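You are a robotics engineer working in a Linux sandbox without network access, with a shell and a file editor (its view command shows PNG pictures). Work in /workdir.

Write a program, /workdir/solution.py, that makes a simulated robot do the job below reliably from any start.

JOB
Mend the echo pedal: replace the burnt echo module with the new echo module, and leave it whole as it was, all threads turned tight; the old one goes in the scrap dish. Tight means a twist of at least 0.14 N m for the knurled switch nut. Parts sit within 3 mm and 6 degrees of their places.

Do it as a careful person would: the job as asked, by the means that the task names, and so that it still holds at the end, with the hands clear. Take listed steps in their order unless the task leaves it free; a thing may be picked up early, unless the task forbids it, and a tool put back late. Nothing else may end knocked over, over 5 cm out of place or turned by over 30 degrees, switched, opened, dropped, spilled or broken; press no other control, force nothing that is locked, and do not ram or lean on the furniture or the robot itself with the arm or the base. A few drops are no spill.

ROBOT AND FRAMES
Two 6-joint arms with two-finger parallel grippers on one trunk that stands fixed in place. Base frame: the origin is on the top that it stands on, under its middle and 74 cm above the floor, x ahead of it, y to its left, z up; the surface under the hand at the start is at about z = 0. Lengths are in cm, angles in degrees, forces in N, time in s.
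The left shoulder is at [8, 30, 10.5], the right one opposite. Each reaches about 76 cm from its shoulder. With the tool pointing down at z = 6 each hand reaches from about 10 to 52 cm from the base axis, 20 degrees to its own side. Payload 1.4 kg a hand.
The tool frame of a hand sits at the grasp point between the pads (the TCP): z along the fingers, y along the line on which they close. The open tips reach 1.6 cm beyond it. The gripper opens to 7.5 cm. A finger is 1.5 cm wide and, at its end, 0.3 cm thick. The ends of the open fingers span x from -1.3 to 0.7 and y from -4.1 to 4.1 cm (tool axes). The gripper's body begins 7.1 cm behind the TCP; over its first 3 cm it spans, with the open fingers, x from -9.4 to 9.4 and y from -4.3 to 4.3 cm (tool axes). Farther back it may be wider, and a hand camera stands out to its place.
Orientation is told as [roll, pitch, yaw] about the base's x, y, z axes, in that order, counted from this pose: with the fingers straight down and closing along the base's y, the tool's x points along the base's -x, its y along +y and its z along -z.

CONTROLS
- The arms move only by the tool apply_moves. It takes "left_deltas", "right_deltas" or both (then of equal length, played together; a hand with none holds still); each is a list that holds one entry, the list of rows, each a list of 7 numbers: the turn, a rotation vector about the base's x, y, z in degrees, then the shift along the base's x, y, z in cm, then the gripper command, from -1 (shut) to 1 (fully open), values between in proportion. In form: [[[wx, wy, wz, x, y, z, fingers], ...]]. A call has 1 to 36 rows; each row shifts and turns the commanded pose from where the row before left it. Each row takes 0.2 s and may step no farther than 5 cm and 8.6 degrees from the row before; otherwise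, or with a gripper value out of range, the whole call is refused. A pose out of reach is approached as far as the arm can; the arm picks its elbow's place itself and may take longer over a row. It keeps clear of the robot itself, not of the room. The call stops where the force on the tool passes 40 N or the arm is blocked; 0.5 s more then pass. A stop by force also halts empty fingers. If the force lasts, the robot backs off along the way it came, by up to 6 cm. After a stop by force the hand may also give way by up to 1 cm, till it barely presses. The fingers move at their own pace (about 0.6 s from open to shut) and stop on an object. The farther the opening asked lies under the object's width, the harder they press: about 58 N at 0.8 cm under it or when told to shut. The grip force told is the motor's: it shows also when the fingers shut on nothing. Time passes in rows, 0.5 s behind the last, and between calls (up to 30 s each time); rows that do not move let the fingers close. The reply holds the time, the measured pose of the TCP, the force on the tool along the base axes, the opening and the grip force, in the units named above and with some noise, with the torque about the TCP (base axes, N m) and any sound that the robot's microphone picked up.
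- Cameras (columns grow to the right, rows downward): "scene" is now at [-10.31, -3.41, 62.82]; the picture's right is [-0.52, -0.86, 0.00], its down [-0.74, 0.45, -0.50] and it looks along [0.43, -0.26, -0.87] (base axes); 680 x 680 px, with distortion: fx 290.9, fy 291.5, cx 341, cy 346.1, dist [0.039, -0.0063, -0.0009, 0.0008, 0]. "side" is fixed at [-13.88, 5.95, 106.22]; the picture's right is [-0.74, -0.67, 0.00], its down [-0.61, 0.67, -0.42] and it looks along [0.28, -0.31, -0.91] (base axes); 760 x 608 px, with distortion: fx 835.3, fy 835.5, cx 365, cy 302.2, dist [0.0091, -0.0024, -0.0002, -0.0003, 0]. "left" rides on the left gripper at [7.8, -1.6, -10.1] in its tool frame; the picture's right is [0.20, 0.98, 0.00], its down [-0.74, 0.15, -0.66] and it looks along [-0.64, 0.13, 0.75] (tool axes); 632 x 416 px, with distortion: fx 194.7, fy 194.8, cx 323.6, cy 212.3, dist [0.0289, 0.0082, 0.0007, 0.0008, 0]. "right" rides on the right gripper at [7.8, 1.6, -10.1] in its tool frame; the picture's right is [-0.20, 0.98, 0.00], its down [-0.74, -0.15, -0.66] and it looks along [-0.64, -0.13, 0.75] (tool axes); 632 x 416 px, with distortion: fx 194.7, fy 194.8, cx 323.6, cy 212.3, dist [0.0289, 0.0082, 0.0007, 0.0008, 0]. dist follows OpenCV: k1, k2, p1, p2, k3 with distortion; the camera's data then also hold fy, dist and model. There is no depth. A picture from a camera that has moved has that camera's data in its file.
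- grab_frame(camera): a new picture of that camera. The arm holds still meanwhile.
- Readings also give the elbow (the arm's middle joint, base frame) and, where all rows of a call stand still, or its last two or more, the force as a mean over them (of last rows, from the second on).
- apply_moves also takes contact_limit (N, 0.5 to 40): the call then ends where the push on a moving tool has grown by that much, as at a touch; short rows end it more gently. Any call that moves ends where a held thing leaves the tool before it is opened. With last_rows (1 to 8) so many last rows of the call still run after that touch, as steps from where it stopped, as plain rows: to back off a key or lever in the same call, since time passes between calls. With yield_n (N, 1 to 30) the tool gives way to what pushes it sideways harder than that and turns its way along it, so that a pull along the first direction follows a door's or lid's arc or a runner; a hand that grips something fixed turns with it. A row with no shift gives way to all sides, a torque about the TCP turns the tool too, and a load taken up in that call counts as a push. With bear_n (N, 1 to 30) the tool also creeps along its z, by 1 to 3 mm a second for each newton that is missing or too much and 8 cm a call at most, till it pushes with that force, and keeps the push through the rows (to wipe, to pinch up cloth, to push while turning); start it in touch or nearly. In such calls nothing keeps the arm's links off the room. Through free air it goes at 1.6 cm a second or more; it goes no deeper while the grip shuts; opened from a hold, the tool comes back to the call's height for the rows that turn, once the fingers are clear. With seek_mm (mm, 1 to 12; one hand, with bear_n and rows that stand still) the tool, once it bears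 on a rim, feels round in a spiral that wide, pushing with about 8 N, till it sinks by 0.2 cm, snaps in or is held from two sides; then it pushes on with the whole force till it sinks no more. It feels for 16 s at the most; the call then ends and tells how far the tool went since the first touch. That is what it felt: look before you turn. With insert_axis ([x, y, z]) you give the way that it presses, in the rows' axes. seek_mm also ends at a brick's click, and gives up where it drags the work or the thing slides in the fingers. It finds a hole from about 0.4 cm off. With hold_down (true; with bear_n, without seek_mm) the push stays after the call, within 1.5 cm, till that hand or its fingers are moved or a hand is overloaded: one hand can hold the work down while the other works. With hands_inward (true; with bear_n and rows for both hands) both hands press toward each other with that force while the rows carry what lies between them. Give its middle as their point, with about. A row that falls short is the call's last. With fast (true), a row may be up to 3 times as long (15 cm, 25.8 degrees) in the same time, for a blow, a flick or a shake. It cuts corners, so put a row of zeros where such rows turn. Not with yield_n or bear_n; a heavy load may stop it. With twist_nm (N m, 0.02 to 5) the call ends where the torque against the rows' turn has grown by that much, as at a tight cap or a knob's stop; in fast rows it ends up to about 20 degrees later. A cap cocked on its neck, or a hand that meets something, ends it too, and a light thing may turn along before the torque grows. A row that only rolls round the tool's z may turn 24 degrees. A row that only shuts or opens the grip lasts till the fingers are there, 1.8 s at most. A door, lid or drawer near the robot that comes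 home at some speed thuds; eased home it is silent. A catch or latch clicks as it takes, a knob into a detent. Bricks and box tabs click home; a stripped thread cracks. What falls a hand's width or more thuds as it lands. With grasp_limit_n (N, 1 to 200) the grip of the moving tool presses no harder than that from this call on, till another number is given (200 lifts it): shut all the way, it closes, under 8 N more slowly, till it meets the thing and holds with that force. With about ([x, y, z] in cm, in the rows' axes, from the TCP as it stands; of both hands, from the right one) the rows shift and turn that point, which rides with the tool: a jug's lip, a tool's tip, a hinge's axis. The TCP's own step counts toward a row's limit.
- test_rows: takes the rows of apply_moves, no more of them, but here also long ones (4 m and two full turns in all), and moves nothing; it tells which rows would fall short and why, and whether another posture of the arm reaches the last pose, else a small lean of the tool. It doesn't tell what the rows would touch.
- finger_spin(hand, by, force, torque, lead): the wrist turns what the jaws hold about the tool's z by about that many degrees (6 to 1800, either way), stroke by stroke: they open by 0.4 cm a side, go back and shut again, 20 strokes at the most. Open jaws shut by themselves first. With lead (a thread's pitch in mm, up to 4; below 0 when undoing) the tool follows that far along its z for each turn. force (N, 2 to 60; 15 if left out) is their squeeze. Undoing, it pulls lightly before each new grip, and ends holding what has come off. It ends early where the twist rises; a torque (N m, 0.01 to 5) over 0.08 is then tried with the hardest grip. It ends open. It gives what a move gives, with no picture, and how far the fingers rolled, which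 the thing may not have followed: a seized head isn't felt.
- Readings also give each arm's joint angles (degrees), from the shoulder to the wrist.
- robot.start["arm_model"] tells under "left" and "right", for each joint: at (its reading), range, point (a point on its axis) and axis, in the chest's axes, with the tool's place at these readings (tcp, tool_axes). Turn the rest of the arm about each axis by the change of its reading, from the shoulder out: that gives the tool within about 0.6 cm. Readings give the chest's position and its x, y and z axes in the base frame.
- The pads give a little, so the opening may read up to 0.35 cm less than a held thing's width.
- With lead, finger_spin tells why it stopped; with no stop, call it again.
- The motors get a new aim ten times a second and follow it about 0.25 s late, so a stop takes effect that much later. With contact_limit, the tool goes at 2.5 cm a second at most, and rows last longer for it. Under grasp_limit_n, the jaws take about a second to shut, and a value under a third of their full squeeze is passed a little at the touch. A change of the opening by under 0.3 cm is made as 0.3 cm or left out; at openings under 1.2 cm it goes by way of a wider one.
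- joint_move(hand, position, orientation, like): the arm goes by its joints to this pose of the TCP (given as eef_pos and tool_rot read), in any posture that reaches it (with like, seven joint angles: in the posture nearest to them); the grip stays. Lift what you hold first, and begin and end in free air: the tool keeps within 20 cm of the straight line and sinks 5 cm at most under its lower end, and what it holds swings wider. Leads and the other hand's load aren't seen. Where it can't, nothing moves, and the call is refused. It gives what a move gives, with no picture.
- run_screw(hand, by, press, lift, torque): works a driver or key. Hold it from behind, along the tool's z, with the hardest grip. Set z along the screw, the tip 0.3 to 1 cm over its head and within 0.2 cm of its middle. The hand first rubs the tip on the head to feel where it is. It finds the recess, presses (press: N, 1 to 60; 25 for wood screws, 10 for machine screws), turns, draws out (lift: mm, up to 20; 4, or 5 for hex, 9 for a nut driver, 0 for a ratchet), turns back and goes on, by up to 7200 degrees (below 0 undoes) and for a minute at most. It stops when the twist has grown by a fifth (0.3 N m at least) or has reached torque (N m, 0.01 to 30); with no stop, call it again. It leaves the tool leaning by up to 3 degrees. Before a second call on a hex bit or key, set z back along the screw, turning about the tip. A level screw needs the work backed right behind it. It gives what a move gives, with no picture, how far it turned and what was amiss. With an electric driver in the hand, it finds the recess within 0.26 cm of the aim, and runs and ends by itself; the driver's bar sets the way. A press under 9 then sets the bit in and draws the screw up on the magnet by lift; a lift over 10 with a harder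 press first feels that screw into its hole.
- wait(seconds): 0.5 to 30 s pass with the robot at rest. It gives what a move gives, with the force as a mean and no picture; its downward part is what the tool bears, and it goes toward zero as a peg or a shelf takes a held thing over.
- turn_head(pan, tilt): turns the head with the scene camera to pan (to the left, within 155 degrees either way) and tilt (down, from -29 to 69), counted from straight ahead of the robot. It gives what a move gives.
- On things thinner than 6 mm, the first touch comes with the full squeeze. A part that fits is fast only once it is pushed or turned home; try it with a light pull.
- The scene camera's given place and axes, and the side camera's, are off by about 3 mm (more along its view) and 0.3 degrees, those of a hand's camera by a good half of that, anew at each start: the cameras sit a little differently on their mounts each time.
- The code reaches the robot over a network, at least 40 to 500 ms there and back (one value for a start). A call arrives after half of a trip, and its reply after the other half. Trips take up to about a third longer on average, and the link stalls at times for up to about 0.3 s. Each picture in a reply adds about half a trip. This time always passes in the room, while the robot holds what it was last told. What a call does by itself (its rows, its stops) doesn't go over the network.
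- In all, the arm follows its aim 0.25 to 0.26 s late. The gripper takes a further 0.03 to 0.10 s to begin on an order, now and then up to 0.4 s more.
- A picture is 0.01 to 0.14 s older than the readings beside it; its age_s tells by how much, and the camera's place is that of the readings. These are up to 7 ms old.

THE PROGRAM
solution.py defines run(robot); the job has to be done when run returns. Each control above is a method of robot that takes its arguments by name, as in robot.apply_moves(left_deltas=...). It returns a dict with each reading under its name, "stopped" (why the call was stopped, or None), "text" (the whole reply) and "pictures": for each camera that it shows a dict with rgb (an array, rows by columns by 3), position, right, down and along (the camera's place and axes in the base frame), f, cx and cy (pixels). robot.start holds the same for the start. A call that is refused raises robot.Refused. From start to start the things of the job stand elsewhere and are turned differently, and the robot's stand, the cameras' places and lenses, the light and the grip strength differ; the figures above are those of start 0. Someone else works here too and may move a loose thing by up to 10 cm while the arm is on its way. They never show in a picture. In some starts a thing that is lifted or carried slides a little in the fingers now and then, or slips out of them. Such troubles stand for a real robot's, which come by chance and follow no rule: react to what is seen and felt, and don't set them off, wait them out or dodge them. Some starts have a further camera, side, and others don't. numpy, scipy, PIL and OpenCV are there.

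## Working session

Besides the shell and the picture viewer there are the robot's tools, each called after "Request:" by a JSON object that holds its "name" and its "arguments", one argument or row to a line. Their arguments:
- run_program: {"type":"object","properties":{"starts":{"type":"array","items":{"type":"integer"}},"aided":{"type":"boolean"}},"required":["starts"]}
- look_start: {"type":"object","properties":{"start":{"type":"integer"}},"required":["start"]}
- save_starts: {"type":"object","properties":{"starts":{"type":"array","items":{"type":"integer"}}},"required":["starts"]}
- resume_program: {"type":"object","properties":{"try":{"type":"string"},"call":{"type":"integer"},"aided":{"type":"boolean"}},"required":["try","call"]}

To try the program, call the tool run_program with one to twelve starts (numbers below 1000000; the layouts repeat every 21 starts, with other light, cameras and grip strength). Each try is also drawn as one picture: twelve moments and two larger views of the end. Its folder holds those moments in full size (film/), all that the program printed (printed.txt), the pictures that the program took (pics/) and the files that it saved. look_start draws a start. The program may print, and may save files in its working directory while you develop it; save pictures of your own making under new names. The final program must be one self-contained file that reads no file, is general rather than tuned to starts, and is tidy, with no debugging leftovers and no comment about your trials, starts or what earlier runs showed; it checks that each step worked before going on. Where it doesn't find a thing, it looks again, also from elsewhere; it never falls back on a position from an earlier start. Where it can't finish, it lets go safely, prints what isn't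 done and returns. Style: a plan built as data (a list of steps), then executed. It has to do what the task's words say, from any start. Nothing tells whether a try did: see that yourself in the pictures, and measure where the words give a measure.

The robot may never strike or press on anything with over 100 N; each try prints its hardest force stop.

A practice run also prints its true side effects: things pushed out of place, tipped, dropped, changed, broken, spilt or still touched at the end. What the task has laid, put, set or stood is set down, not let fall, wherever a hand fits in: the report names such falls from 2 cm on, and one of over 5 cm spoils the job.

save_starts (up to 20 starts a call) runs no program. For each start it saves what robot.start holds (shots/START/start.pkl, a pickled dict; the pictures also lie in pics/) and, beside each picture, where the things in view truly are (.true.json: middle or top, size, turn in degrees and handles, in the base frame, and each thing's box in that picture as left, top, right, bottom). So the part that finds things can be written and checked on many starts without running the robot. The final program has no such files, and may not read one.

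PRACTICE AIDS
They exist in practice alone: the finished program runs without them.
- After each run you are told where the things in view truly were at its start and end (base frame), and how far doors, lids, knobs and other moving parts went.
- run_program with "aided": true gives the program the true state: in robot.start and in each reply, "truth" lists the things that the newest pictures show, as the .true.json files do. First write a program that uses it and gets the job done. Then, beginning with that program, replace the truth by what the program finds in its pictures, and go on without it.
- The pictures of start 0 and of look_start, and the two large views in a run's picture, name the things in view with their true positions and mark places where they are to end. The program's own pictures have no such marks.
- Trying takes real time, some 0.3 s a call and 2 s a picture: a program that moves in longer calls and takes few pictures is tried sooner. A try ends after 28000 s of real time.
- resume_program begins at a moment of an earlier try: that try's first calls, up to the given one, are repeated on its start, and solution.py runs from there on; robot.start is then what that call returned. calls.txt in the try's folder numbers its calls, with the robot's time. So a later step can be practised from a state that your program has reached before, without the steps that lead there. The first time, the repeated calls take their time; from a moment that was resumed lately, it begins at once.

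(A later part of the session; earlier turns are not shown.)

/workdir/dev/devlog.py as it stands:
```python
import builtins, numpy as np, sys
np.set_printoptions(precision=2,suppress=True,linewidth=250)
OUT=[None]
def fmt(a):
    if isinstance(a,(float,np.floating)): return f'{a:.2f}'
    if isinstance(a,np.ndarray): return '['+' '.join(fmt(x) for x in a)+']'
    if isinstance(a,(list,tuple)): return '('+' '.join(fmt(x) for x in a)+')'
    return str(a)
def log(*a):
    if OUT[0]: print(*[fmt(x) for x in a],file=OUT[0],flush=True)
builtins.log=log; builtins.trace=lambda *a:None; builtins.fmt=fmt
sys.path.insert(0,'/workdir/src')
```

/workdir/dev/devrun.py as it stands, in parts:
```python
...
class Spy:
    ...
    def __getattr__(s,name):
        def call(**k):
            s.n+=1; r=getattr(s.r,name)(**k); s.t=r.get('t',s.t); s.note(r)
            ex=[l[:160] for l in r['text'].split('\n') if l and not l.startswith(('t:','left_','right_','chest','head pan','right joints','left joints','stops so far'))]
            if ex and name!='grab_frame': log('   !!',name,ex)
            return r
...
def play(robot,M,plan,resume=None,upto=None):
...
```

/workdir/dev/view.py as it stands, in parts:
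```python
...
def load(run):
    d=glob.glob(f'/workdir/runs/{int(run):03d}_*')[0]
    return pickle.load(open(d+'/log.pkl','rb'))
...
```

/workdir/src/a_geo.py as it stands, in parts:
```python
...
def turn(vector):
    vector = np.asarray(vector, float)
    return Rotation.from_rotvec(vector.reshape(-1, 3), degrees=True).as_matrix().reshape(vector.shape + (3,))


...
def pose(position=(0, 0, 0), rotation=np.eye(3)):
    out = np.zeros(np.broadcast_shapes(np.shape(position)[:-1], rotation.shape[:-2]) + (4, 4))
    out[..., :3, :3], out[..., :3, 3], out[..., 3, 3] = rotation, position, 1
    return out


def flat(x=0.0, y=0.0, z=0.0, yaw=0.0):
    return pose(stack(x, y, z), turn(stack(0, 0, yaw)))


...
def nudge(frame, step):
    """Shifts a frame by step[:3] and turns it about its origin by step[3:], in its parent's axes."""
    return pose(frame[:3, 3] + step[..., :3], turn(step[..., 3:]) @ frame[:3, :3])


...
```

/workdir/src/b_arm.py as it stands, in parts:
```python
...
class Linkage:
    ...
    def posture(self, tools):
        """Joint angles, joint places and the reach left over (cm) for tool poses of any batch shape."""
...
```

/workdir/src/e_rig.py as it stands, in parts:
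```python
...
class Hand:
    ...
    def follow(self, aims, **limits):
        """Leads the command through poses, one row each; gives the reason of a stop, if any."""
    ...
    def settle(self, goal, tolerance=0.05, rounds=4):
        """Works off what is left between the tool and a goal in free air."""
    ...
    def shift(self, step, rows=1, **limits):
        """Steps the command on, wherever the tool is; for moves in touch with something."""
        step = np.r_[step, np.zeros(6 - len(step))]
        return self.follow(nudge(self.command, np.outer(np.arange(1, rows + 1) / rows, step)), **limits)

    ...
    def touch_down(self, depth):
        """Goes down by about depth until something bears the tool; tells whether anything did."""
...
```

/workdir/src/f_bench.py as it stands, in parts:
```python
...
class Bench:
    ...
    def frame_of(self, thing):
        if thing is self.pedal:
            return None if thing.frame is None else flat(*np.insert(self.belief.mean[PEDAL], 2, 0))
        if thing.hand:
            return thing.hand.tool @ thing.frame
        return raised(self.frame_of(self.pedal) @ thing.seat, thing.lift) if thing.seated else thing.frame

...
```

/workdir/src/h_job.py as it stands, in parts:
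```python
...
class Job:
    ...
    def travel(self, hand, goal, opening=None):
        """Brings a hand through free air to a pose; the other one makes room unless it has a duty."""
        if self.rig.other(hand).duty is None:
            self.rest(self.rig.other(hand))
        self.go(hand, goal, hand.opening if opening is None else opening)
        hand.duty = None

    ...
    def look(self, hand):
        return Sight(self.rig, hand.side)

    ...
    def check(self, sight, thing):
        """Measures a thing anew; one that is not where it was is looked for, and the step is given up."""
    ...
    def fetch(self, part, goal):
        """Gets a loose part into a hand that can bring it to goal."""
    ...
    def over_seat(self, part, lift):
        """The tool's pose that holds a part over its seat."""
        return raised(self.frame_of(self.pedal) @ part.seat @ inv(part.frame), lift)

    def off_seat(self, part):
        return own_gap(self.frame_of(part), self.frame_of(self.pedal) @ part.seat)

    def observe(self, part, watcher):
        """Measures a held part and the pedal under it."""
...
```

Request:
{"name": "run_program", "arguments": {
  "starts": [2,33,45],
  "aided": true
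}}

```text
start 2: the program ran to its end; ended at 169 s after 143 calls; force stops 0; side effects: none; picture: runs/024_start2/film.png
truly, at the start (base frame, cm): echo pedal base middle [19.8, 11.9, 2.7], turned -31.0 degrees; echo pedal cover middle [19.8, 11.9, 2.2], turned -31.0 degrees; new echo module middle [18.6, 34.6, 1.3], turned -90.0 degrees; knurled switch nut middle [25.2, 8.7, 4.1], turned -31.0 degrees; pedal knob middle [14.4, 15.1, 4.6], turned -31.0 degrees; pedal knob middle [17.2, 13.4, 4.6], turned -31.0 degrees; pedal knob middle [19.9, 11.8, 4.6], turned -31.0 degrees; scrap dish top [14.9, -11.0, 0.4], turned -68.0 degrees; blue tour t-shirt middle [34.1, -43.7, 4.6], its own corners (two of the hem, then the upper outer ends) [[38.4, -33.8, 0.2], [36.5, -37.0, 0.2], [30.2, -34.0, 3.1], [31.5, -34.1, 0.4]], the middle of its top edge [32.0, -49.5, 7.9], 12% lying open; spares dish middle [19.0, 34.6, 0.7], turned -90.0 degrees; echo pedal leaflet middle [41.2, 4.0, 13.3], turned -95.0 degrees; patch plug middle [24.8, 56.6, 1.1], turned -90.0 degrees; masking tape roll middle [68.0, -28.0, 1.0], turned -90.0 degrees; patch lead middle [34.7, 58.7, 0.7]; scrap dish middle [14.9, -11.0, 0.7], turned -68.0 degrees; patch plug middle [24.8, 60.6, 1.1], turned -90.0 degrees
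truly, at the end (base frame, cm): echo pedal base middle [19.8, 11.9, 2.7], turned -31.0 degrees; echo pedal cover middle [19.8, 11.9, 2.2], turned -31.0 degrees; new echo module middle [18.6, 34.6, 1.3], turned -90.0 degrees; knurled switch nut middle [25.2, 8.7, 4.1], turned -31.0 degrees; pedal knob middle [14.4, 15.1, 4.6], turned -31.0 degrees; pedal knob middle [17.2, 13.4, 4.6], turned -31.0 degrees; pedal knob middle [19.9, 11.8, 4.6], turned -31.0 degrees; scrap dish top [14.9, -11.0, 0.4], turned -68.0 degrees; spares dish middle [19.0, 34.6, 0.7], turned -90.0 degrees; patch plug middle [24.8, 56.6, 1.1], turned -90.0 degrees; echo pedal leaflet middle [41.2, 4.0, 13.3], turned -95.0 degrees; patch plug middle [24.8, 63.8, 1.1], turned -90.0 degrees; patch lead middle [34.7, 58.7, 0.7]; scrap dish middle [14.9, -11.0, 0.7], turned -68.0 degrees; patch plug middle [24.8, 67.8, 1.1], turned -90.0 degrees; patch lead tray middle [31.2, 65.8, 0.5], turned -90.0 degrees
done 47.6

start 33: the program ran to its end; ended at 173 s after 143 calls; force stops 0; side effects: none; picture: runs/024_start33/film.png
truly, at the start (base frame, cm): echo pedal base middle [20.5, -10.8, 2.7], turned -134.0 degrees; echo pedal cover middle [20.5, -10.8, 2.2], turned -134.0 degrees; new echo module middle [14.9, 17.4, 1.3], turned -86.0 degrees; knurled switch nut middle [16.1, -15.3, 4.1], turned -134.0 degrees; pedal knob middle [24.8, -6.4, 4.6], turned -134.0 degrees; pedal knob middle [22.6, -8.7, 4.6], turned -134.0 degrees; pedal knob middle [20.4, -11.0, 4.6], turned -134.0 degrees; scrap dish top [22.1, -31.2, 0.4], turned -105.0 degrees; scrap dish middle [22.1, -31.2, 0.7], turned -105.0 degrees; power plug middle [46.7, 41.6, 0.9], turned -90.0 degrees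; patch lead middle [34.7, 43.7, 0.7]; power plug middle [46.7, 45.6, 0.9], turned -90.0 degrees; patch plug middle [24.8, 41.6, 1.1], turned -90.0 degrees; power plug middle [46.7, 48.8, 0.9], turned -90.0 degrees; patch plug middle [24.8, 45.6, 1.1], turned -90.0 degrees; patch lead middle [34.7, 50.9, 0.7]
truly, at the end (base frame, cm): echo pedal base middle [20.5, -10.8, 2.7], turned -134.0 degrees; echo pedal cover middle [20.5, -10.8, 2.2], turned -134.0 degrees; new echo module middle [14.9, 17.4, 1.3], turned -86.0 degrees; knurled switch nut middle [16.1, -15.3, 4.1], turned -134.0 degrees; pedal knob middle [24.8, -6.4, 4.6], turned -134.0 degrees; pedal knob middle [22.6, -8.7, 4.6], turned -134.0 degrees; pedal knob middle [20.4, -11.0, 4.6], turned -134.0 degrees; scrap dish top [22.1, -31.2, 0.4], turned -105.0 degrees; patch plug middle [24.8, 45.6, 1.1], turned -90.0 degrees; patch plug middle [24.8, 41.6, 1.1], turned -90.0 degrees; patch plug middle [24.8, 48.8, 1.1], turned -90.0 degrees; patch plug middle [24.8, 52.8, 1.1], turned -90.0 degrees; patch plug middle [24.8, 56.0, 1.1], turned -90.0 degrees; patch lead tray middle [31.2, 50.8, 0.5], turned -90.0 degrees; patch lead middle [34.7, 43.7, 0.7]; patch lead middle [34.7, 50.9, 0.7]
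done 50.4

start 45: the program ran to its end; ended at 145 s after 151 calls; force stops 0; side effects: none; picture: runs/024_start45/film.png
truly, at the start (base frame, cm): echo pedal base middle [23.1, -16.6, 2.7], turned -70.0 degrees; echo pedal cover middle [23.1, -16.6, 2.2], turned -70.0 degrees; new echo module middle [18.5, 0.1, 1.3], turned -96.0 degrees; knurled switch nut middle [25.2, -22.6, 4.1], turned -70.0 degrees; pedal knob middle [21.0, -10.8, 4.6], turned -70.0 degrees; pedal knob middle [22.1, -13.8, 4.6], turned -70.0 degrees; pedal knob middle [23.2, -16.8, 4.6], turned -70.0 degrees; scrap dish top [14.4, -45.7, 0.4], turned -74.0 degrees; patch lead middle [34.7, 30.9, 0.7]; power plug middle [46.7, 28.8, 0.9], turned -90.0 degrees; echo pedal leaflet middle [43.5, -28.9, 13.3], turned -80.0 degrees; power plug middle [46.7, 32.8, 0.9], turned -90.0 degrees; power plug middle [46.7, 25.6, 0.9], turned -90.0 degrees; patch lead middle [34.7, 23.7, 0.7]; power plug middle [46.7, 36.0, 0.9], turned -90.0 degrees; patch lead tray middle [31.2, 30.8, 0.5], turned -90.0 degrees
truly, at the end (base frame, cm): echo pedal base middle [23.1, -16.6, 2.7], turned -70.0 degrees; echo pedal cover middle [23.1, -16.6, 2.2], turned -70.0 degrees; new echo module middle [18.5, 0.1, 1.3], turned -96.0 degrees; knurled switch nut middle [25.2, -22.6, 4.1], turned -70.0 degrees; pedal knob middle [21.0, -10.8, 4.6], turned -70.0 degrees; pedal knob middle [22.1, -13.8, 4.6], turned -70.0 degrees; pedal knob middle [23.2, -16.8, 4.6], turned -70.0 degrees; scrap dish top [14.4, -45.7, 0.4], turned -74.0 degrees; patch plug middle [24.8, 40.0, 1.1], turned -90.0 degrees; patch plug middle [24.8, 36.0, 1.1], turned -90.0 degrees; patch plug middle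 [24.8, 32.8, 1.1], turned -90.0 degrees; spares dish middle [18.9, 0.1, 0.7], turned -96.0 degrees; patch plug middle [24.8, 28.8, 1.1], turned -90.0 degrees; patch lead middle [34.7, 38.1, 0.7]; patch lead tray middle [31.2, 30.8, 0.5], turned -90.0 degrees; echo pedal leaflet middle [43.5, -28.9, 13.3], turned -80.0 degrees
done 56.0
```

```bash
cd /workdir/dev; cat > fr.py <<'E'
import devlog,pickle,sys,glob
from g_plan import *
for f in sorted(glob.glob('../runs/024*/fric.pkl')):
    D=pickle.load(open(f,'rb'))
    for h in('left','right'):
        L=D[h+'link']; q=lambda T:L.posture(T)['q']; sg=np.sign(D[h][0][0])
        a=np.array([d[0] for d in D[h]])*sg; r=np.array([q(d[3])-q(d[1]) for d in D[h]])*sg; t=np.array([q(d[4])-q(d[1]) for d in D[h]])*sg
        dn=slice(11,15); up=slice(25,29)
        print(f.split('/')[2],h,'half band',((r-a)[dn].mean(0)-(r-a)[up].mean(0))/2,'half play',((t-r)[dn].mean(0)-(t-r)[up].mean(0))/2)
        if h==sys.argv[1] and sys.argv[2] in f:
            for k in range(len(a)): print(f'{a[k,0]:5.1f}',r[k]-r[1],(t-r)[k]-(t-r)[1])
E
python fr.py left t33
```

```text
024_start2 left half band [0.13 0.3  0.35 0.33 0.29 0.27] half play [ 0.17 -0.06 -0.11 -0.04  0.01  0.1 ]
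024_start2 right half band [0.17 0.36 0.1  0.19 0.22 0.09] half play [0.13 0.02 0.06 0.07 0.05 0.02]
024_start33 left half band [0.17 0.4  0.14 0.12 0.16 0.14] half play [ 0.12  0.01 -0.03  0.02  0.09  0.  ]
  2.0 [-0.    0.    0.    0.   -0.01  0.01] [-0.01 -0.11 -0.17 -0.13  0.01  0.01]
  2.0 [0. 0. 0. 0. 0. 0.] [0. 0. 0. 0. 0. 0.]
  1.7 [-0.09  0.01  0.03  0.01 -0.35 -0.06] [ 0.11 -0.14 -0.23 -0.17  0.04  0.08]
  1.4 [-0.31 -0.34 -1.   -0.76 -0.34 -0.36] [ 0.28 -0.21 -0.45 -0.3   0.07  0.07]
  1.1 [-0.52 -0.39 -0.97 -0.61 -0.71 -0.66] [ 0.28 -0.18 -0.39 -0.29  0.09  0.09]
  0.8 [-0.95 -0.96 -1.75 -1.33 -0.73 -1.07] [ 0.33 -0.38 -0.67 -0.45 -0.04  0.2 ]
  0.5 [-1.28 -1.04 -1.58 -1.1  -1.07 -1.45] [ 0.27 -0.32 -0.62 -0.47  0.07  0.13]
  0.2 [-1.57 -1.18 -1.8  -1.57 -1.58 -1.86] [ 0.3  -0.4  -0.74 -0.49  0.08  0.16]
 -0.1 [-1.97 -1.71 -2.57 -2.25 -1.6  -2.23] [ 0.26 -0.26 -0.52 -0.29  0.12  0.1 ]
 -0.4 [-2.2  -1.77 -2.58 -2.06 -1.92 -2.52] [ 0.25 -0.47 -0.88 -0.59  0.09  0.13]
 -0.7 [-2.46 -2.27 -3.01 -2.48 -2.47 -2.68] [ 0.28 -0.3  -0.63 -0.39  0.11  0.11]
 -1.0 [-2.81 -2.72 -3.38 -2.88 -2.47 -3.05] [ 0.29 -0.28 -0.57 -0.35  0.07  0.15]
 -1.3 [-3.04 -3.04 -3.78 -3.31 -3.26 -3.29] [ 0.25 -0.32 -0.64 -0.4   0.16  0.08]
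 -1.6 [-3.38 -3.01 -3.51 -3.21 -3.28 -3.48] [ 0.21 -0.35 -0.69 -0.39  0.16  0.06]
 -1.9 [-3.59 -3.48 -4.1  -3.72 -3.71 -3.81] [ 0.27 -0.44 -0.86 -0.53  0.14  0.15]
 -1.9 [-3.6  -3.51 -4.12 -3.71 -3.71 -3.82] [ 0.31 -0.42 -0.84 -0.53  0.06  0.19]
 -1.6 [-3.49 -3.45 -3.67 -3.27 -3.69 -3.78] [ 0.21 -0.45 -0.83 -0.5   0.02  0.17]
 -1.3 [-3.35 -3.47 -3.73 -3.12 -3.28 -3.71] [ 0.06 -0.38 -0.74 -0.47  0.01  0.12]
 -1.0 [-3.12 -3.33 -3.53 -2.93 -3.   -3.38] [-0.01 -0.45 -0.78 -0.51  0.01  0.12]
 -0.7 [-2.9  -3.15 -3.36 -2.82 -2.7  -3.07] [-0.01 -0.38 -0.7  -0.45  0.03  0.06]
 -0.4 [-2.54 -2.48 -2.6  -2.25 -2.28 -2.58] [-0.   -0.33 -0.59 -0.36  0.02  0.06]
 -0.1 [-2.13 -2.5  -2.71 -2.18 -2.26 -2.37] [-0.09 -0.32 -0.6  -0.41  0.13  0.02]
  0.2 [-1.89 -2.08 -2.09 -1.71 -1.92 -2.02] [ 0.01 -0.31 -0.56 -0.37  0.02  0.09]
  0.5 [-1.58 -1.65 -1.68 -1.25 -1.44 -1.59] [-0.03 -0.34 -0.62 -0.43  0.04  0.03]
  0.8 [-1.16 -1.41 -1.64 -1.22 -1.46 -1.43] [-0.02 -0.34 -0.57 -0.39 -0.    0.11]
  1.1 [-0.92 -1.37 -1.57 -1.12 -1.13 -1.09] [ 0.03 -0.5  -0.85 -0.61 -0.08  0.15]
  1.4 [-0.77 -0.87 -0.92 -0.42 -0.62 -0.79] [ 0.03 -0.44 -0.77 -0.58 -0.08  0.13]
  1.7 [-0.48 -0.88 -0.96 -0.59 -0.16 -0.68] [ 0.02 -0.27 -0.45 -0.32 -0.06  0.13]
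  2.0 [-0.03 -0.33 -0.48  0.02 -0.12 -0.17] [-0.04 -0.25 -0.42 -0.32  0.02  0.  ]
  2.0 [-0.03 -0.33 -0.5   0.   -0.12 -0.18] [-0.05 -0.17 -0.27 -0.19  0.06 -0.02]
024_start33 right half band [ 0.02  0.2   0.25  0.24  0.36 -0.04] half play [ 0.24 -0.02 -0.04 -0.04 -0.05  0.08]
024_start45 left half band [ 0.09  0.31 -0.05  0.03  0.18  0.1 ] half play [ 0.13 -0.15 -0.36 -0.21  0.06  0.05]
024_start45 right half band [0.12 0.16 0.18 0.1  0.27 0.24] half play [ 0.04  0.02  0.07  0.12  0.15 -0.12]
```

```bash
cd /workdir; cat > solution.py <<'E'
import sys; sys.path.insert(0,'/workdir/dev')
import devrun, pickle
import h_job as M
from h_job import *
def prep(self,name):
    part=self.parts[name]; self.fetch(part, self.frame_of(self.pedal) @ part.seat); hand=part.hand
    self.check(self.look(hand), part); self.travel(hand, self.over_seat(part, part.clear + 1.3))
    for lift in (1.2,0.9):
        self.observe(part,None); hand.settle(self.over_seat(part, lift), 0.08)
def seek(self,name):
    part=self.parts[name]; hand=part.hand
    hand.settle(flat(0.15,0.15)@self.over_seat(part,0.8),0.08); hand.touch_down(0.2); self.observe(part,None)
    r=self.rig.call("apply_moves",**{hand.side+"_deltas":[[[0,0,0,0,0,0,-1]]*4]},bear_n=20,seek_mm=4,insert_axis=[0,0,-1])
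    log(r['t'],hand.force,self.off_seat(part)); hand.command=hand.read; self.observe(part,None)
    hand.shift((0,0,0.5),2); log(hand.force); self.observe(part,None)
Job.prep=prep; Job.seek=seek
PLAN=[None]*15+[("prep","new module"),("seek","new module")]
def run(robot): devrun.play(robot,M,PLAN,'/workdir/runs/020_start8/state378.pkl')
E
sed -i 's/ex=\[l\[:160\]/ex=[l[:300]/' dev/devrun.py; python -c "import solution"
```

```text
(no output)
```

Request:
{"name": "resume_program", "arguments": {
  "try": "020_start8",
  "call": 378,
  "aided": true
}}

```text
start 8: the program ran to its end; ended at 741 s after 35 calls; force stops 0; side effects: ep module is still touched; picture: runs/025_start8/film.png
truly, at the start (base frame, cm): echo pedal base middle [24.3, -7.7, 2.7], turned -77.0 degrees; echo pedal cover middle [24.3, -7.6, 2.2], turned -77.0 degrees; new echo module middle [14.2, 10.8, 1.3], turned -95.0 degrees; knurled switch nut middle [25.8, -13.8, 4.1], turned -77.0 degrees; pedal knob middle [22.9, -1.6, 4.6], turned -77.0 degrees; pedal knob middle [23.6, -4.7, 4.6], turned -77.0 degrees; pedal knob middle [24.4, -7.8, 4.6], turned -77.0 degrees; scrap dish top [22.5, -40.2, 0.4], turned -106.0 degrees; patch lead middle [34.7, 33.7, 0.7]; power plug middle [46.7, 31.6, 0.9], turned -90.0 degrees; power plug middle [46.7, 35.6, 0.9], turned -90.0 degrees; power plug middle [46.7, 38.8, 0.9], turned -90.0 degrees; patch lead middle [34.7, 40.9, 0.7]; patch plug middle [24.8, 31.6, 1.1], turned -90.0 degrees; patch lead tray middle [31.2, 40.8, 0.5], turned -90.0 degrees; power plug middle [46.7, 42.8, 0.9], turned -90.0 degrees
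truly, at the end (base frame, cm): echo pedal base middle [24.0, -7.7, 2.7], turned -77.0 degrees; echo pedal cover middle [23.3, -24.6, 1.6], turned -168.0 degrees; new echo module middle [25.1, -10.7, 2.7], turned -77.0 degrees; knurled switch nut middle [17.3, -19.4, 0.5], turned -44.0 degrees; pedal knob middle [26.8, 5.8, 0.8], turned -54.0 degrees; pedal knob middle [15.5, -6.6, 0.8], turned -59.0 degrees; pedal knob middle [15.5, -13.1, 0.8], turned -78.0 degrees; burnt echo module middle [21.0, -39.8, 1.3], turned 70.0 degrees; scrap dish top [22.5, -40.2, 0.4], turned -106.0 degrees; patch plug middle [24.8, 42.8, 1.1], turned -90.0 degrees; patch plug middle [24.8, 46.0, 1.1], turned -90.0 degrees; patch plug middle [24.8, 38.8, 1.1], turned -90.0 degrees; patch plug middle [24.8, 50.0, 1.1], turned -90.0 degrees; patch plug middle [24.8, 35.6, 1.1], turned -90.0 degrees; echo pedal leaflet middle [43.1, -11.3, 13.3], turned -87.0 degrees; patch lead tray middle [31.2, 40.8, 0.5], turned -90.0 degrees
done 740.4
```

```bash
cd /workdir; sed -n '/step 16/,$p' runs/025_start8/out.txt | grep -v -e mount -e measure | cut -c1-400
```

```text
401 STATE 401 step 16 t 712.70
401 == seek new module
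405 settled right [-0.06 -0.03 -0.01 0.17 0.22 -0.02]
406 touch right [0.08 0.17 0.23 0.34 -0.12 0.08] [0.80 0.10 0.40]
407 touch right [0.07 0.12 0.35 0.37 -0.21 0.07] [0.10 0.50 1.70]
408 touch right [0.09 0.10 0.63 0.36 -0.21 -0.03] [0.00 0.40 4.40]
409    TRUTH observe new module believed [-0.10 0.45 0.37 0.45 0.02 0.01] true [-0.00 0.52 0.50 0.00] tilt 1 abs err [0.27 0.83 -0.13] pedal [0.26 0.71 2.03] 0
410    !! apply_moves (the right tool went since the first touch: [0.05, 0.04, 0.02])
410 738.60 [-2.47 -1.04 10.80] [-0.15 0.44 0.34 -0.07 -0.93 0.08]
411    TRUTH observe new module believed [-0.09 0.49 0.39 -0.10 -0.75 0.09] true [-0.00 0.52 0.50 0.00] tilt 2 abs err [0.30 0.83 -0.11] pedal [0.25 0.70 2.01] 0
412 [-2.50 -0.50 7.10]
413    TRUTH observe new module believed [0.03 0.33 0.41 -0.54 -0.96 0.14] true [0.07 0.40 0.60 0.00] tilt 2 abs err [0.28 0.76 -0.19] pedal [0.25 0.70 2.02] 0
413 STATE 413 step 17 t 740.40
```

```bash
cd /workdir; cat > solution.py <<'E'
import sys; sys.path.insert(0,'/workdir/dev')
import devrun, pickle
import h_job as M
from h_job import *
def quiet(self,part):
    old=builtins.log; builtins.log=lambda *a:None; self.observe(part,None); builtins.log=old
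import builtins
def wobble(hand,part,goal,amp,cycles=3,per=5):
    n=cycles*per; t=np.arange(1,n+1)/n; a=amp*np.minimum(t*cycles*2,1)*(1-t)**0.7; ph=2*np.pi*cycles*t
    foot=(goal@part.frame)[:3,3]; start=hand.command; step=gap(hand.aim(goal),start)
    aims=[pose(foot,turn([a[k]*np.cos(ph[k]),a[k]*np.sin(ph[k]),0]))@pose(-foot)@nudge(start,step*min(1,(k+1)/3)) for k in range(n)]
    hand.follow(aims)
def exp(self,name):
    builtins.truth0=builtins.truth; builtins.truth=lambda *a:None
    part=self.parts[name]; hand=part.hand; rng=np.random.default_rng(1)
    for amp in (0,1.5,3.0):
      for k in range(6):
        hand.shift((*rng.normal(0,0.2,2),1.3-self.off_seat(part)[2]),3); hand.command=hand.read
        for lift in (0.85,0.8):
            quiet(self,part)
            if amp: wobble(hand,part,self.over_seat(part,lift),amp); e=gap(self.over_seat(part,lift),hand.tool); hand.command=hand.read
            else: hand.settle(self.over_seat(part,lift),0.04); e=gap(self.over_seat(part,lift),hand.tool)
        quiet(self,part); o=self.off_seat(part)
        if amp: wobble(hand,part,self.over_seat(part,0.0),amp)
        else: hand.shift((0,0,-0.8),5)
        quiet(self,part); log('amp',amp,'err',e[:3],'seen',o[:3],'landed',self.off_seat(part),hand.force); builtins.truth0('',part)
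Job.exp=exp
PLAN=[None]*16+[("exp","new module")]
def run(robot): devrun.play(robot,M,PLAN,'/workdir/runs/025_start8/state401.pkl')
E
python -c "import solution"
```

```text
(no output)
```

Request:
{"name": "resume_program", "arguments": {
  "try": "025_start8",
  "call": 401,
  "aided": true
}}

```text
start 8: the program ran to its end; ended at 972 s after 176 calls; force stops 0; side effects: ep module is still touched; picture: runs/026_start8/film.png
truly, at the start (base frame, cm): echo pedal base middle [24.3, -7.7, 2.7], turned -77.0 degrees; echo pedal cover middle [24.3, -7.6, 2.2], turned -77.0 degrees; new echo module middle [14.2, 10.8, 1.3], turned -95.0 degrees; knurled switch nut middle [25.8, -13.8, 4.1], turned -77.0 degrees; pedal knob middle [22.9, -1.6, 4.6], turned -77.0 degrees; pedal knob middle [23.6, -4.7, 4.6], turned -77.0 degrees; pedal knob middle [24.4, -7.8, 4.6], turned -77.0 degrees; scrap dish top [22.5, -40.2, 0.4], turned -106.0 degrees; patch lead middle [34.7, 33.7, 0.7]; power plug middle [46.7, 31.6, 0.9], turned -90.0 degrees; power plug middle [46.7, 35.6, 0.9], turned -90.0 degrees; power plug middle [46.7, 38.8, 0.9], turned -90.0 degrees; patch lead middle [34.7, 40.9, 0.7]; patch plug middle [24.8, 31.6, 1.1], turned -90.0 degrees; patch lead tray middle [31.2, 40.8, 0.5], turned -90.0 degrees; power plug middle [46.7, 42.8, 0.9], turned -90.0 degrees
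truly, at the end (base frame, cm): echo pedal base middle [24.1, -7.8, 2.7], turned -77.0 degrees; echo pedal cover middle [23.3, -24.6, 1.6], turned -168.0 degrees; new echo module middle [25.0, -11.0, 2.6], turned -78.0 degrees; knurled switch nut middle [17.3, -19.4, 0.5], turned -44.0 degrees; pedal knob middle [26.8, 5.8, 0.8], turned -54.0 degrees; pedal knob middle [15.5, -6.6, 0.8], turned -59.0 degrees; pedal knob middle [15.5, -13.1, 0.8], turned -78.0 degrees; burnt echo module middle [21.0, -39.8, 1.3], turned 70.0 degrees; scrap dish top [22.5, -40.2, 0.4], turned -106.0 degrees; patch plug middle [24.8, 42.8, 1.1], turned -90.0 degrees; patch plug middle [24.8, 46.0, 1.1], turned -90.0 degrees; patch plug middle [24.8, 38.8, 1.1], turned -90.0 degrees; patch plug middle [24.8, 50.0, 1.1], turned -90.0 degrees; patch plug middle [24.8, 35.6, 1.1], turned -90.0 degrees; echo pedal leaflet middle [43.1, -11.3, 13.3], turned -87.0 degrees; patch lead tray middle [31.2, 40.8, 0.5], turned -90.0 degrees
done 971.3
```

```bash
cd /workdir; grep -v -e mount -e measure -e settled runs/026_start8/out.txt | sed 's/TRUTH.*true/true/; s/ abs err.*//' | paste - - | cut -c1-220
```

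```text
401 STATE 401 step 16 t 0	401 == exp new module
415 amp 0 err [0.00 -0.04 -0.03] seen [0.03 0.10 0.87] landed [0.04 0.15 0.31 0.41 0.13 -0.14] [0.10 0.00 1.60]	415    true [0.12 0.18 0.40 0.00] tilt 2
429 amp 0 err [0.08 0.03 0.06] seen [0.16 0.01 0.76] landed [0.04 0.14 0.33 0.47 0.13 -0.17] [0.90 1.10 2.20]	429    true [0.12 0.18 0.50 0.00] tilt 1
442 amp 0 err [0.02 -0.01 0.05] seen [0.04 0.06 0.78] landed [-0.07 0.23 0.40 0.51 0.28 -0.05] [-0.20 0.40 2.20]	442    true [0.03 0.20 0.50 0.00] tilt 1
456 amp 0 err [0.06 0.11 0.17] seen [0.17 0.01 0.68] landed [0.08 0.14 0.35 -0.06 0.02 -0.18] [-0.70 0.50 3.50]	456    true [0.12 0.18 0.50 0.00] tilt 2
468 amp 0 err [-0.01 -0.04 -0.01] seen [0.04 0.08 0.85] landed [-0.01 0.01 0.23 0.41 0.15 0.05] [-2.50 -4.90 -0.20]	468    true [0.08 -0.02 0.30 0.00] tilt 1
481 amp 0 err [-0.01 0.03 0.01] seen [0.09 0.09 0.81] landed [0.03 0.11 0.32 0.44 0.12 0.25] [0.40 1.10 2.80]	481    true [0.12 0.18 0.40 0.00] tilt 1
489 amp 1.50 err [-0.01 0.09 0.10] seen [0.12 0.06 0.74] landed [0.13 0.13 0.38 0.15 0.23 0.16] [0.00 0.20 2.60]	489    true [0.22 0.16 0.50 0.00] tilt 1
497 amp 1.50 err [0.01 0.03 0.01] seen [0.09 0.06 0.84] landed [-0.08 0.03 0.03 -0.01 0.47 0.16] [-0.10 0.40 -0.10]	497    true [-0.02 0.01 0.10 0.00] tilt 1
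505 amp 1.50 err [0.08 0.04 -0.06] seen [0.11 -0.02 0.88] landed [-0.06 0.03 0.05 0.28 0.35 0.03] [-1.60 -1.50 -1.60]	505    true [-0.02 0.01 0.20 0.00] tilt 1
513 amp 1.50 err [-0.04 0.00 -0.05] seen [0.04 0.10 0.87] landed [0.19 0.09 0.35 0.01 -0.23 -0.27] [0.20 1.30 -1.80]	513    true [0.30 0.04 0.50 -1.00] tilt 2
521 amp 1.50 err [0.00 0.04 -0.09] seen [0.12 0.09 0.94] landed [0.12 0.10 0.35 0.44 0.11 0.15] [0.90 0.10 3.30]	521    true [0.30 0.04 0.50 0.00] tilt 2
529 amp 1.50 err [0.07 0.01 -0.11] seen [0.02 -0.00 0.93] landed [0.11 0.08 0.34 0.20 -0.11 -0.25] [1.00 0.90 2.80]	529    true [0.30 0.04 0.50 -1.00] tilt 2
537 amp 3.00 err [-0.07 0.00 0.07] seen [0.06 0.13 0.77] landed [-0.12 -0.01 0.07 0.28 0.21 0.39] [2.50 5.80 -0.40]	537    true [0.08 -0.02 0.20 0.00] tilt 2
545 amp 3.00 err [0.01 0.00 -0.05] seen [0.09 0.07 0.87] landed [-0.14 0.03 0.04 -0.13 0.66 0.40] [-3.40 -2.00 -1.00]	545    true [-0.02 0.01 0.20 0.00] tilt 1
553 amp 3.00 err [0.00 -0.02 0.04] seen [0.00 0.08 0.77] landed [0.12 0.13 0.30 0.31 0.12 0.03] [0.20 -0.10 0.60]	553    true [0.32 0.13 0.50 -1.00] tilt 2
561 amp 3.00 err [-0.12 -0.00 -0.03] seen [0.06 0.16 0.86] landed [-0.15 0.04 -0.02 -0.22 0.27 0.28] [-2.70 -1.70 -1.90]	561    true [-0.02 0.01 0.20 0.00] tilt 2
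569 amp 3.00 err [0.03 0.06 -0.02] seen [0.08 0.01 0.87] landed [-0.07 0.11 0.20 0.31 0.30 0.06] [0.30 1.30 0.00]	569    true [0.10 0.08 0.40 -1.00] tilt 2
577 amp 3.00 err [-0.04 -0.08 -0.09] seen [0.04 0.18 0.92] landed [0.06 0.16 0.29 0.66 0.17 0.11] [-0.60 0.20 0.70]	577    true [0.22 0.16 0.50 -1.00] tilt 3
577 STATE 577 step 17 t 971.30	
```

```bash
cd /workdir; ls; ls src dev runs; wc -l src/*.py; cat solution.py
```

```text
dev
pics
runs
shots
solution.py
src
start0
tmp
dev:
__pycache__
arm.py
base1.py
base2.py
base3.py
cal1.py
cal2.py
chk.py
cov1.py
devlog.py
devrun.py
dish1.py
draw.py
ex.py
ex2.py
ex3.py
fing.py
fing2.py
fit0.py
fr.py
geo.py
kin.py
o.sh
ov.py
ped2.py
pr.sh
shapefit.py
t_col.py
t_dry.py
t_leaf.py
t_leaf2.py
t_plan.py
t_spot.py
t_view.py
tr.py
view.py
vis.py

runs:
003_start8
004_start8
005_start8
006_start25
007_start8
008_start12
008_start27
008_start36
008_start8
009_start8
010_start8
011_start8
012_start8
013_start8
014_start8
015_start8
016_start8
017_start8
018_start8
019_start8
020_start8
021_start8
022_start2
022_start33
022_start45
022_start8
023_start2
023_start33
023_start45
024_start2
024_start33
024_start45
025_start8
026_start8

src:
__pycache__
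a_geo.py
b_arm.py
c_vis.py
d_things.py
e_rig.py
f_bench.py
g_plan.py
h_job.py
   94 src/a_geo.py
  120 src/b_arm.py
  284 src/c_vis.py
  141 src/d_things.py
  197 src/e_rig.py
  237 src/f_bench.py
  248 src/g_plan.py
  317 src/h_job.py
 1638 total
import sys; sys.path.insert(0,'/workdir/dev')
import devrun, pickle
import h_job as M
from h_job import *
def quiet(self,part):
    old=builtins.log; builtins.log=lambda *a:None; self.observe(part,None); builtins.log=old
import builtins
def wobble(hand,part,goal,amp,cycles=3,per=5):
    n=cycles*per; t=np.arange(1,n+1)/n; a=amp*np.minimum(t*cycles*2,1)*(1-t)**0.7; ph=2*np.pi*cycles*t
    foot=(goal@part.frame)[:3,3]; start=hand.command; step=gap(hand.aim(goal),start)
    aims=[pose(foot,turn([a[k]*np.cos(ph[k]),a[k]*np.sin(ph[k]),0]))@pose(-foot)@nudge(start,step*min(1,(k+1)/3)) for k in range(n)]
    hand.follow(aims)
def exp(self,name):
    builtins.truth0=builtins.truth; builtins.truth=lambda *a:None
    part=self.parts[name]; hand=part.hand; rng=np.random.default_rng(1)
    for amp in (0,1.5,3.0):
      for k in range(6):
        hand.shift((*rng.normal(0,0.2,2),1.3-self.off_seat(part)[2]),3); hand.command=hand.read
        for lift in (0.85,0.8):
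            quiet(self,part)
            if amp: wobble(hand,part,self.over_seat(part,lift),amp); e=gap(self.over_seat(part,lift),hand.tool); hand.command=hand.read
            else: hand.settle(self.over_seat(part,lift),0.04); e=gap(self.over_seat(part,lift),hand.tool)
        quiet(self,part); o=self.off_seat(part)
        if amp: wobble(hand,part,self.over_seat(part,0.0),amp)
        else: hand.shift((0,0,-0.8),5)
        quiet(self,part); log('amp',amp,'err',e[:3],'seen',o[:3],'landed',self.off_seat(part),hand.force); builtins.truth0('',part)
Job.exp=exp
PLAN=[None]*16+[("exp","new module")]
def run(robot): devrun.play(robot,M,PLAN,'/workdir/runs/025_start8/state401.pkl')
```

```bash
cd /workdir; cat src/a_geo.py src/b_arm.py
```

```text
import cv2
import numpy as np
from scipy.spatial import ConvexHull
from scipy.spatial.transform import Rotation

# ---------------------------------------------------------------- poses (4 x 4, cm and degrees)

DOWN = np.diag([-1.0, 1.0, -1.0])
UP = np.array([0.0, 0.0, 1.0])


class Trouble(Exception):
    """A step did not work as meant."""


def norm(vector, axis=None):
    return np.linalg.norm(vector, axis=axis)


def unit(vector):
    return vector / np.maximum(np.linalg.norm(vector, axis=-1, keepdims=True), 1e-9)


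def dot(a, b):
    return np.sum(a * b, axis=-1)


def stack(*columns):
    return np.stack(np.broadcast_arrays(*columns), -1).astype(float)


def wrap(angle, period=360.0):
    return (angle + period / 2) % period - period / 2


def turn(vector):
    vector = np.asarray(vector, float)
    return Rotation.from_rotvec(vector.reshape(-1, 3), degrees=True).as_matrix().reshape(vector.shape + (3,))


def turn_of(matrix):
    return Rotation.from_matrix(matrix[:3, :3]).as_rotvec(degrees=True)


def pose(position=(0, 0, 0), rotation=np.eye(3)):
    out = np.zeros(np.broadcast_shapes(np.shape(position)[:-1], rotation.shape[:-2]) + (4, 4))
    out[..., :3, :3], out[..., :3, 3], out[..., 3, 3] = rotation, position, 1
    return out


def flat(x=0.0, y=0.0, z=0.0, yaw=0.0):
    return pose(stack(x, y, z), turn(stack(0, 0, yaw)))


def inv(frame):
    back = np.swapaxes(frame[..., :3, :3], -1, -2)
    return pose(-(back @ frame[..., :3, 3:])[..., 0], back)


def carry(frame, points):
    """Points of a frame in its parent's axes; a batch of frames gives a batch of point lists."""
    shift = frame[:3, 3] if frame.ndim == 2 else frame[..., None, :3, 3]
    return np.asarray(points, float) @ np.swapaxes(frame[..., :3, :3], -1, -2) + shift


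def yaw_of(frame):
    return np.degrees(np.arctan2(frame[..., 1, 0], frame[..., 0, 0]))


def tilt_of(frame):
    return np.degrees(np.arccos(np.clip(frame[..., 2, 2], -1, 1)))


def raised(frame, height):
    return flat(z=height) @ frame


def nudge(frame, step):
    """Shifts a frame by step[:3] and turns it about its origin by step[3:], in its parent's axes."""
    return pose(frame[:3, 3] + step[..., :3], turn(step[..., 3:]) @ frame[:3, :3])


def gap(goal, frame):
    """The step that nudges frame onto goal."""
    return np.r_[goal[:3, 3] - frame[:3, 3], turn_of(goal[:3, :3] @ frame[:3, :3].T)]


def own_gap(goal, frame):
    """The same step in the frame's own axes."""
    return gap(inv(frame) @ goal, np.eye(4))


def spread_of(*sigmas):
    return np.diag(np.square(sigmas))
from a_geo import *

# ---------------------------------------------------------------- the arms

TIP = 1.6
FINGER_BEADS = ([(x, 0.12, 1.35, 0.27) for x in (0.45, -0.3)] + [(x, 0.2, 0.65, 0.33) for x in (0.38, -0.3, -0.95)]
                + [(x, 0.28, -0.25, 0.45) for x in (0.28, -0.65, -1.6)]
                + [(x, 0.38, -1.4, 0.65) for x in (0.1, -1.2, -2.4)]
                + [(-0.5, 0.6, -3.0, 1.1), (-0.9, 1.2, -4.7, 1.5), (-3.3, 0.6, -4.0, 1.3), (-5.6, 0.6, -5.4, 1.3)])
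BODY_BEADS = ([(x, y, -7.6, 1.7) for x in (-7.8, -5.5, -3.2, -1.0) for y in (-2.7, 0, 2.7)]
              + [(-4.4, 0, z, 3.1) for z in (-10.5, -13.5, -16.5)])
CAMERA_BEADS = [(7.8, -10.1, 2.0), (4.8, -11.2, 1.2), (2.0, -12.0, 1.2)]
LINK_BEADS = [("motor", "cross", 2, 3.5), ("wrist", "cross", 2, 4.0), ("elbow", "wrist", 6, 4.2),
              ("elbow", "shoulder", 4, 4.6)]
SLIM_BEADS = 22
JOINT_STIFFNESS = np.array([80.0, 80.0, 80.0, 10.0, 10.0, 10.0])


class Linkage:
    """Closed-form postures of one arm, with the link lengths of the robot's own model."""

    def __init__(self, model, chest):
        used = [0, 1, 3, 4, 5, 6]
        points = carry(chest, np.array(model["point"])[used])
        axes = unit(np.array(model["axis"])[used] @ chest[:3, :3].T)
        tool = chest @ pose(model["tcp"], Rotation.from_matrix(np.array(model["tool_axes"]).T).as_matrix())
        cross = points[5] + axes[5] * dot(points[4] - points[5], axes[5])
        self.base = np.r_[points[0, :2], points[1, 2]]
        self.outward = np.sign(self.base[1])
        self.lead = norm(points[1, :2] - points[0, :2])
        self.upper, self.fore, self.drop = norm(np.diff([*points[1:4], cross], axis=0), 1)
        self.cross = carry(inv(tool), cross)
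        at = np.array(model["at"])[used]
        self.zero = np.zeros(6)
        self.zero[1:4] = at[1:4] - self.posture(tool)["q"][1:4]
        self.range = np.array(model["range"])[used]
        self.range[[0, 4]] -= np.array([np.mean(self.range[0]), 90.0])[:, None]

    def posture(self, tools):
        """Joint angles, joint places and the reach left over (cm) for tool poses of any batch shape."""
        x, z = tools[..., :3, 0], tools[..., :3, 2]
        cross = tools[..., :3, :3] @ self.cross + tools[..., :3, 3]
        out = unit((cross - self.base) * [1, 1, 0])
        side = np.cross(UP, out)
        down = unit(z - side * dot(z, side)[..., None])
        ahead = np.cross(down, side)
        shoulder, wrist = self.base + self.lead * out, cross - self.drop * down
        span = norm(wrist - shoulder, -1)
        a, b = self.upper, self.fore
        lean = np.arctan2(dot(wrist - shoulder, out), (wrist - shoulder)[..., 2])
        lean = lean - np.arccos(np.clip((a * a + span ** 2 - b * b) / (2 * a * span), -1, 1))
        bend = np.arccos(np.clip((span ** 2 - a * a - b * b) / (2 * a * b), -1, 1))
        pitch = np.arctan2(dot(down, out), down[..., 2]) % (2 * np.pi) - lean - bend
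        roll = np.arctan2(dot(np.cross(-ahead, x), z), dot(-ahead, x))
        q = np.degrees(np.stack([np.arctan2(out[..., 1], out[..., 0]), lean, bend, pitch,
                                 np.arcsin(np.clip(dot(z, side), -1, 1)), roll], -1)) + self.zero
        elbow = shoulder + a * (np.sin(lean)[..., None] * out + np.cos(lean)[..., None] * UP)
        hinges = [(self.base, UP), (shoulder, side), (elbow, side), (wrist, side), (cross, ahead), (cross, z)]
        return dict(q=q, shoulder=shoulder, elbow=elbow, wrist=wrist, cross=cross, motor=cross + 6.3 * ahead,
                    hinges=hinges, spare=a + b - span)

    def bend(self, tools, angles):
        """Where the tool goes when each joint turns by its angle."""
        for (point, axis), angle in reversed(list(zip(self.posture(tools)["hinges"], angles))):
            tools = pose(point, turn(axis * angle)) @ pose(-point) @ tools
        return tools

    def jacobian(self, tool):
        """Tool step (as for nudge) per degree of each joint."""
        return np.column_stack([np.r_[np.radians(np.cross(axis, tool[:3, 3] - point)), axis]
                                for point, axis in self.posture(tool)["hinges"]])

    def lead_for(self, tool, force):
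        """Where the command has to lie for the soft joints to press the tool on with a force."""
        torques = np.degrees(self.jacobian(tool)[:3]).T @ force / 100
        return self.bend(tool, np.degrees(torques / JOINT_STIFFNESS))

    def beads(self, tools, width):
        """The arm as spheres (x, y, z, radius), from the fingertips on."""
        joints = self.posture(tools)
        fingers = np.array([(x, sign * y, z, r) for x, y, z, r in FINGER_BEADS for sign in (1, -1)])
        fingers = fingers + np.multiply.outer(width / 2, np.sign(fingers) * [0, 1, 0, 0])
        camera = [(x, -0.205 * x * self.outward, z, r) for x, z, r in CAMERA_BEADS]
        beads = [placed(tools, fingers), placed(tools, np.array(BODY_BEADS + camera))]
        for a, b, count, radius in LINK_BEADS:
            share = np.linspace(0, 1, count, endpoint=False)[:, None]
            places = joints[a][..., None, :] * (1 - share) + joints[b][..., None, :] * share
            beads.append(stack(*np.moveaxis(places, -1, 0), radius))
        return np.concatenate(beads, -2)

    def freedom(self, tools):
        """How far (about degrees) the arm is from the nearest end of a joint or of its reach."""
        joints = self.posture(tools)
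        ends = np.minimum(joints["q"] - self.range[:, 0], self.range[:, 1] - joints["q"])
        return np.minimum(ends.min(-1), 6 * joints["spare"] - 3)

    def coordinates(self, tool):
        """Place, lean and spin of the tool; blending these never turns the wrist through its stop."""
        axis = np.cross(-UP, tool[:3, 2])
        lean = unit(axis) * np.degrees(np.arctan2(norm(axis), -tool[2, 2]))
        heading = self.posture(tool)["q"][0]
        spin = heading + wrap(yaw_of(turn(-lean) @ tool[:3, :3] @ DOWN) - heading)
        return np.r_[tool[:3, 3], lean[:2], spin]


def tool_at(coordinates):
    x, y, z, a, b, spin = np.moveaxis(np.asarray(coordinates, float), -1, 0)
    return pose(stack(x, y, z), turn(stack(a, b, 0)) @ turn(stack(0, 0, spin)) @ DOWN)


def placed(frames, beads):
    return stack(*np.moveaxis(carry(frames, beads[..., :3]), -1, 0), beads[..., 3])


def bead_gap(a, b):
    """The least gap between two sets of spheres."""
    a, b = a.astype(np.float32), b.astype(np.float32)
    square = (dot(a[..., :3], a[..., :3])[..., :, None] + dot(b[..., :3], b[..., :3])[..., None, :]
              - 2 * a[..., :3] @ np.swapaxes(b[..., :3], -1, -2))
    return (np.sqrt(np.maximum(square, 0)) - a[..., :, None, 3] - b[..., None, :, 3]).min((-1, -2))
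```

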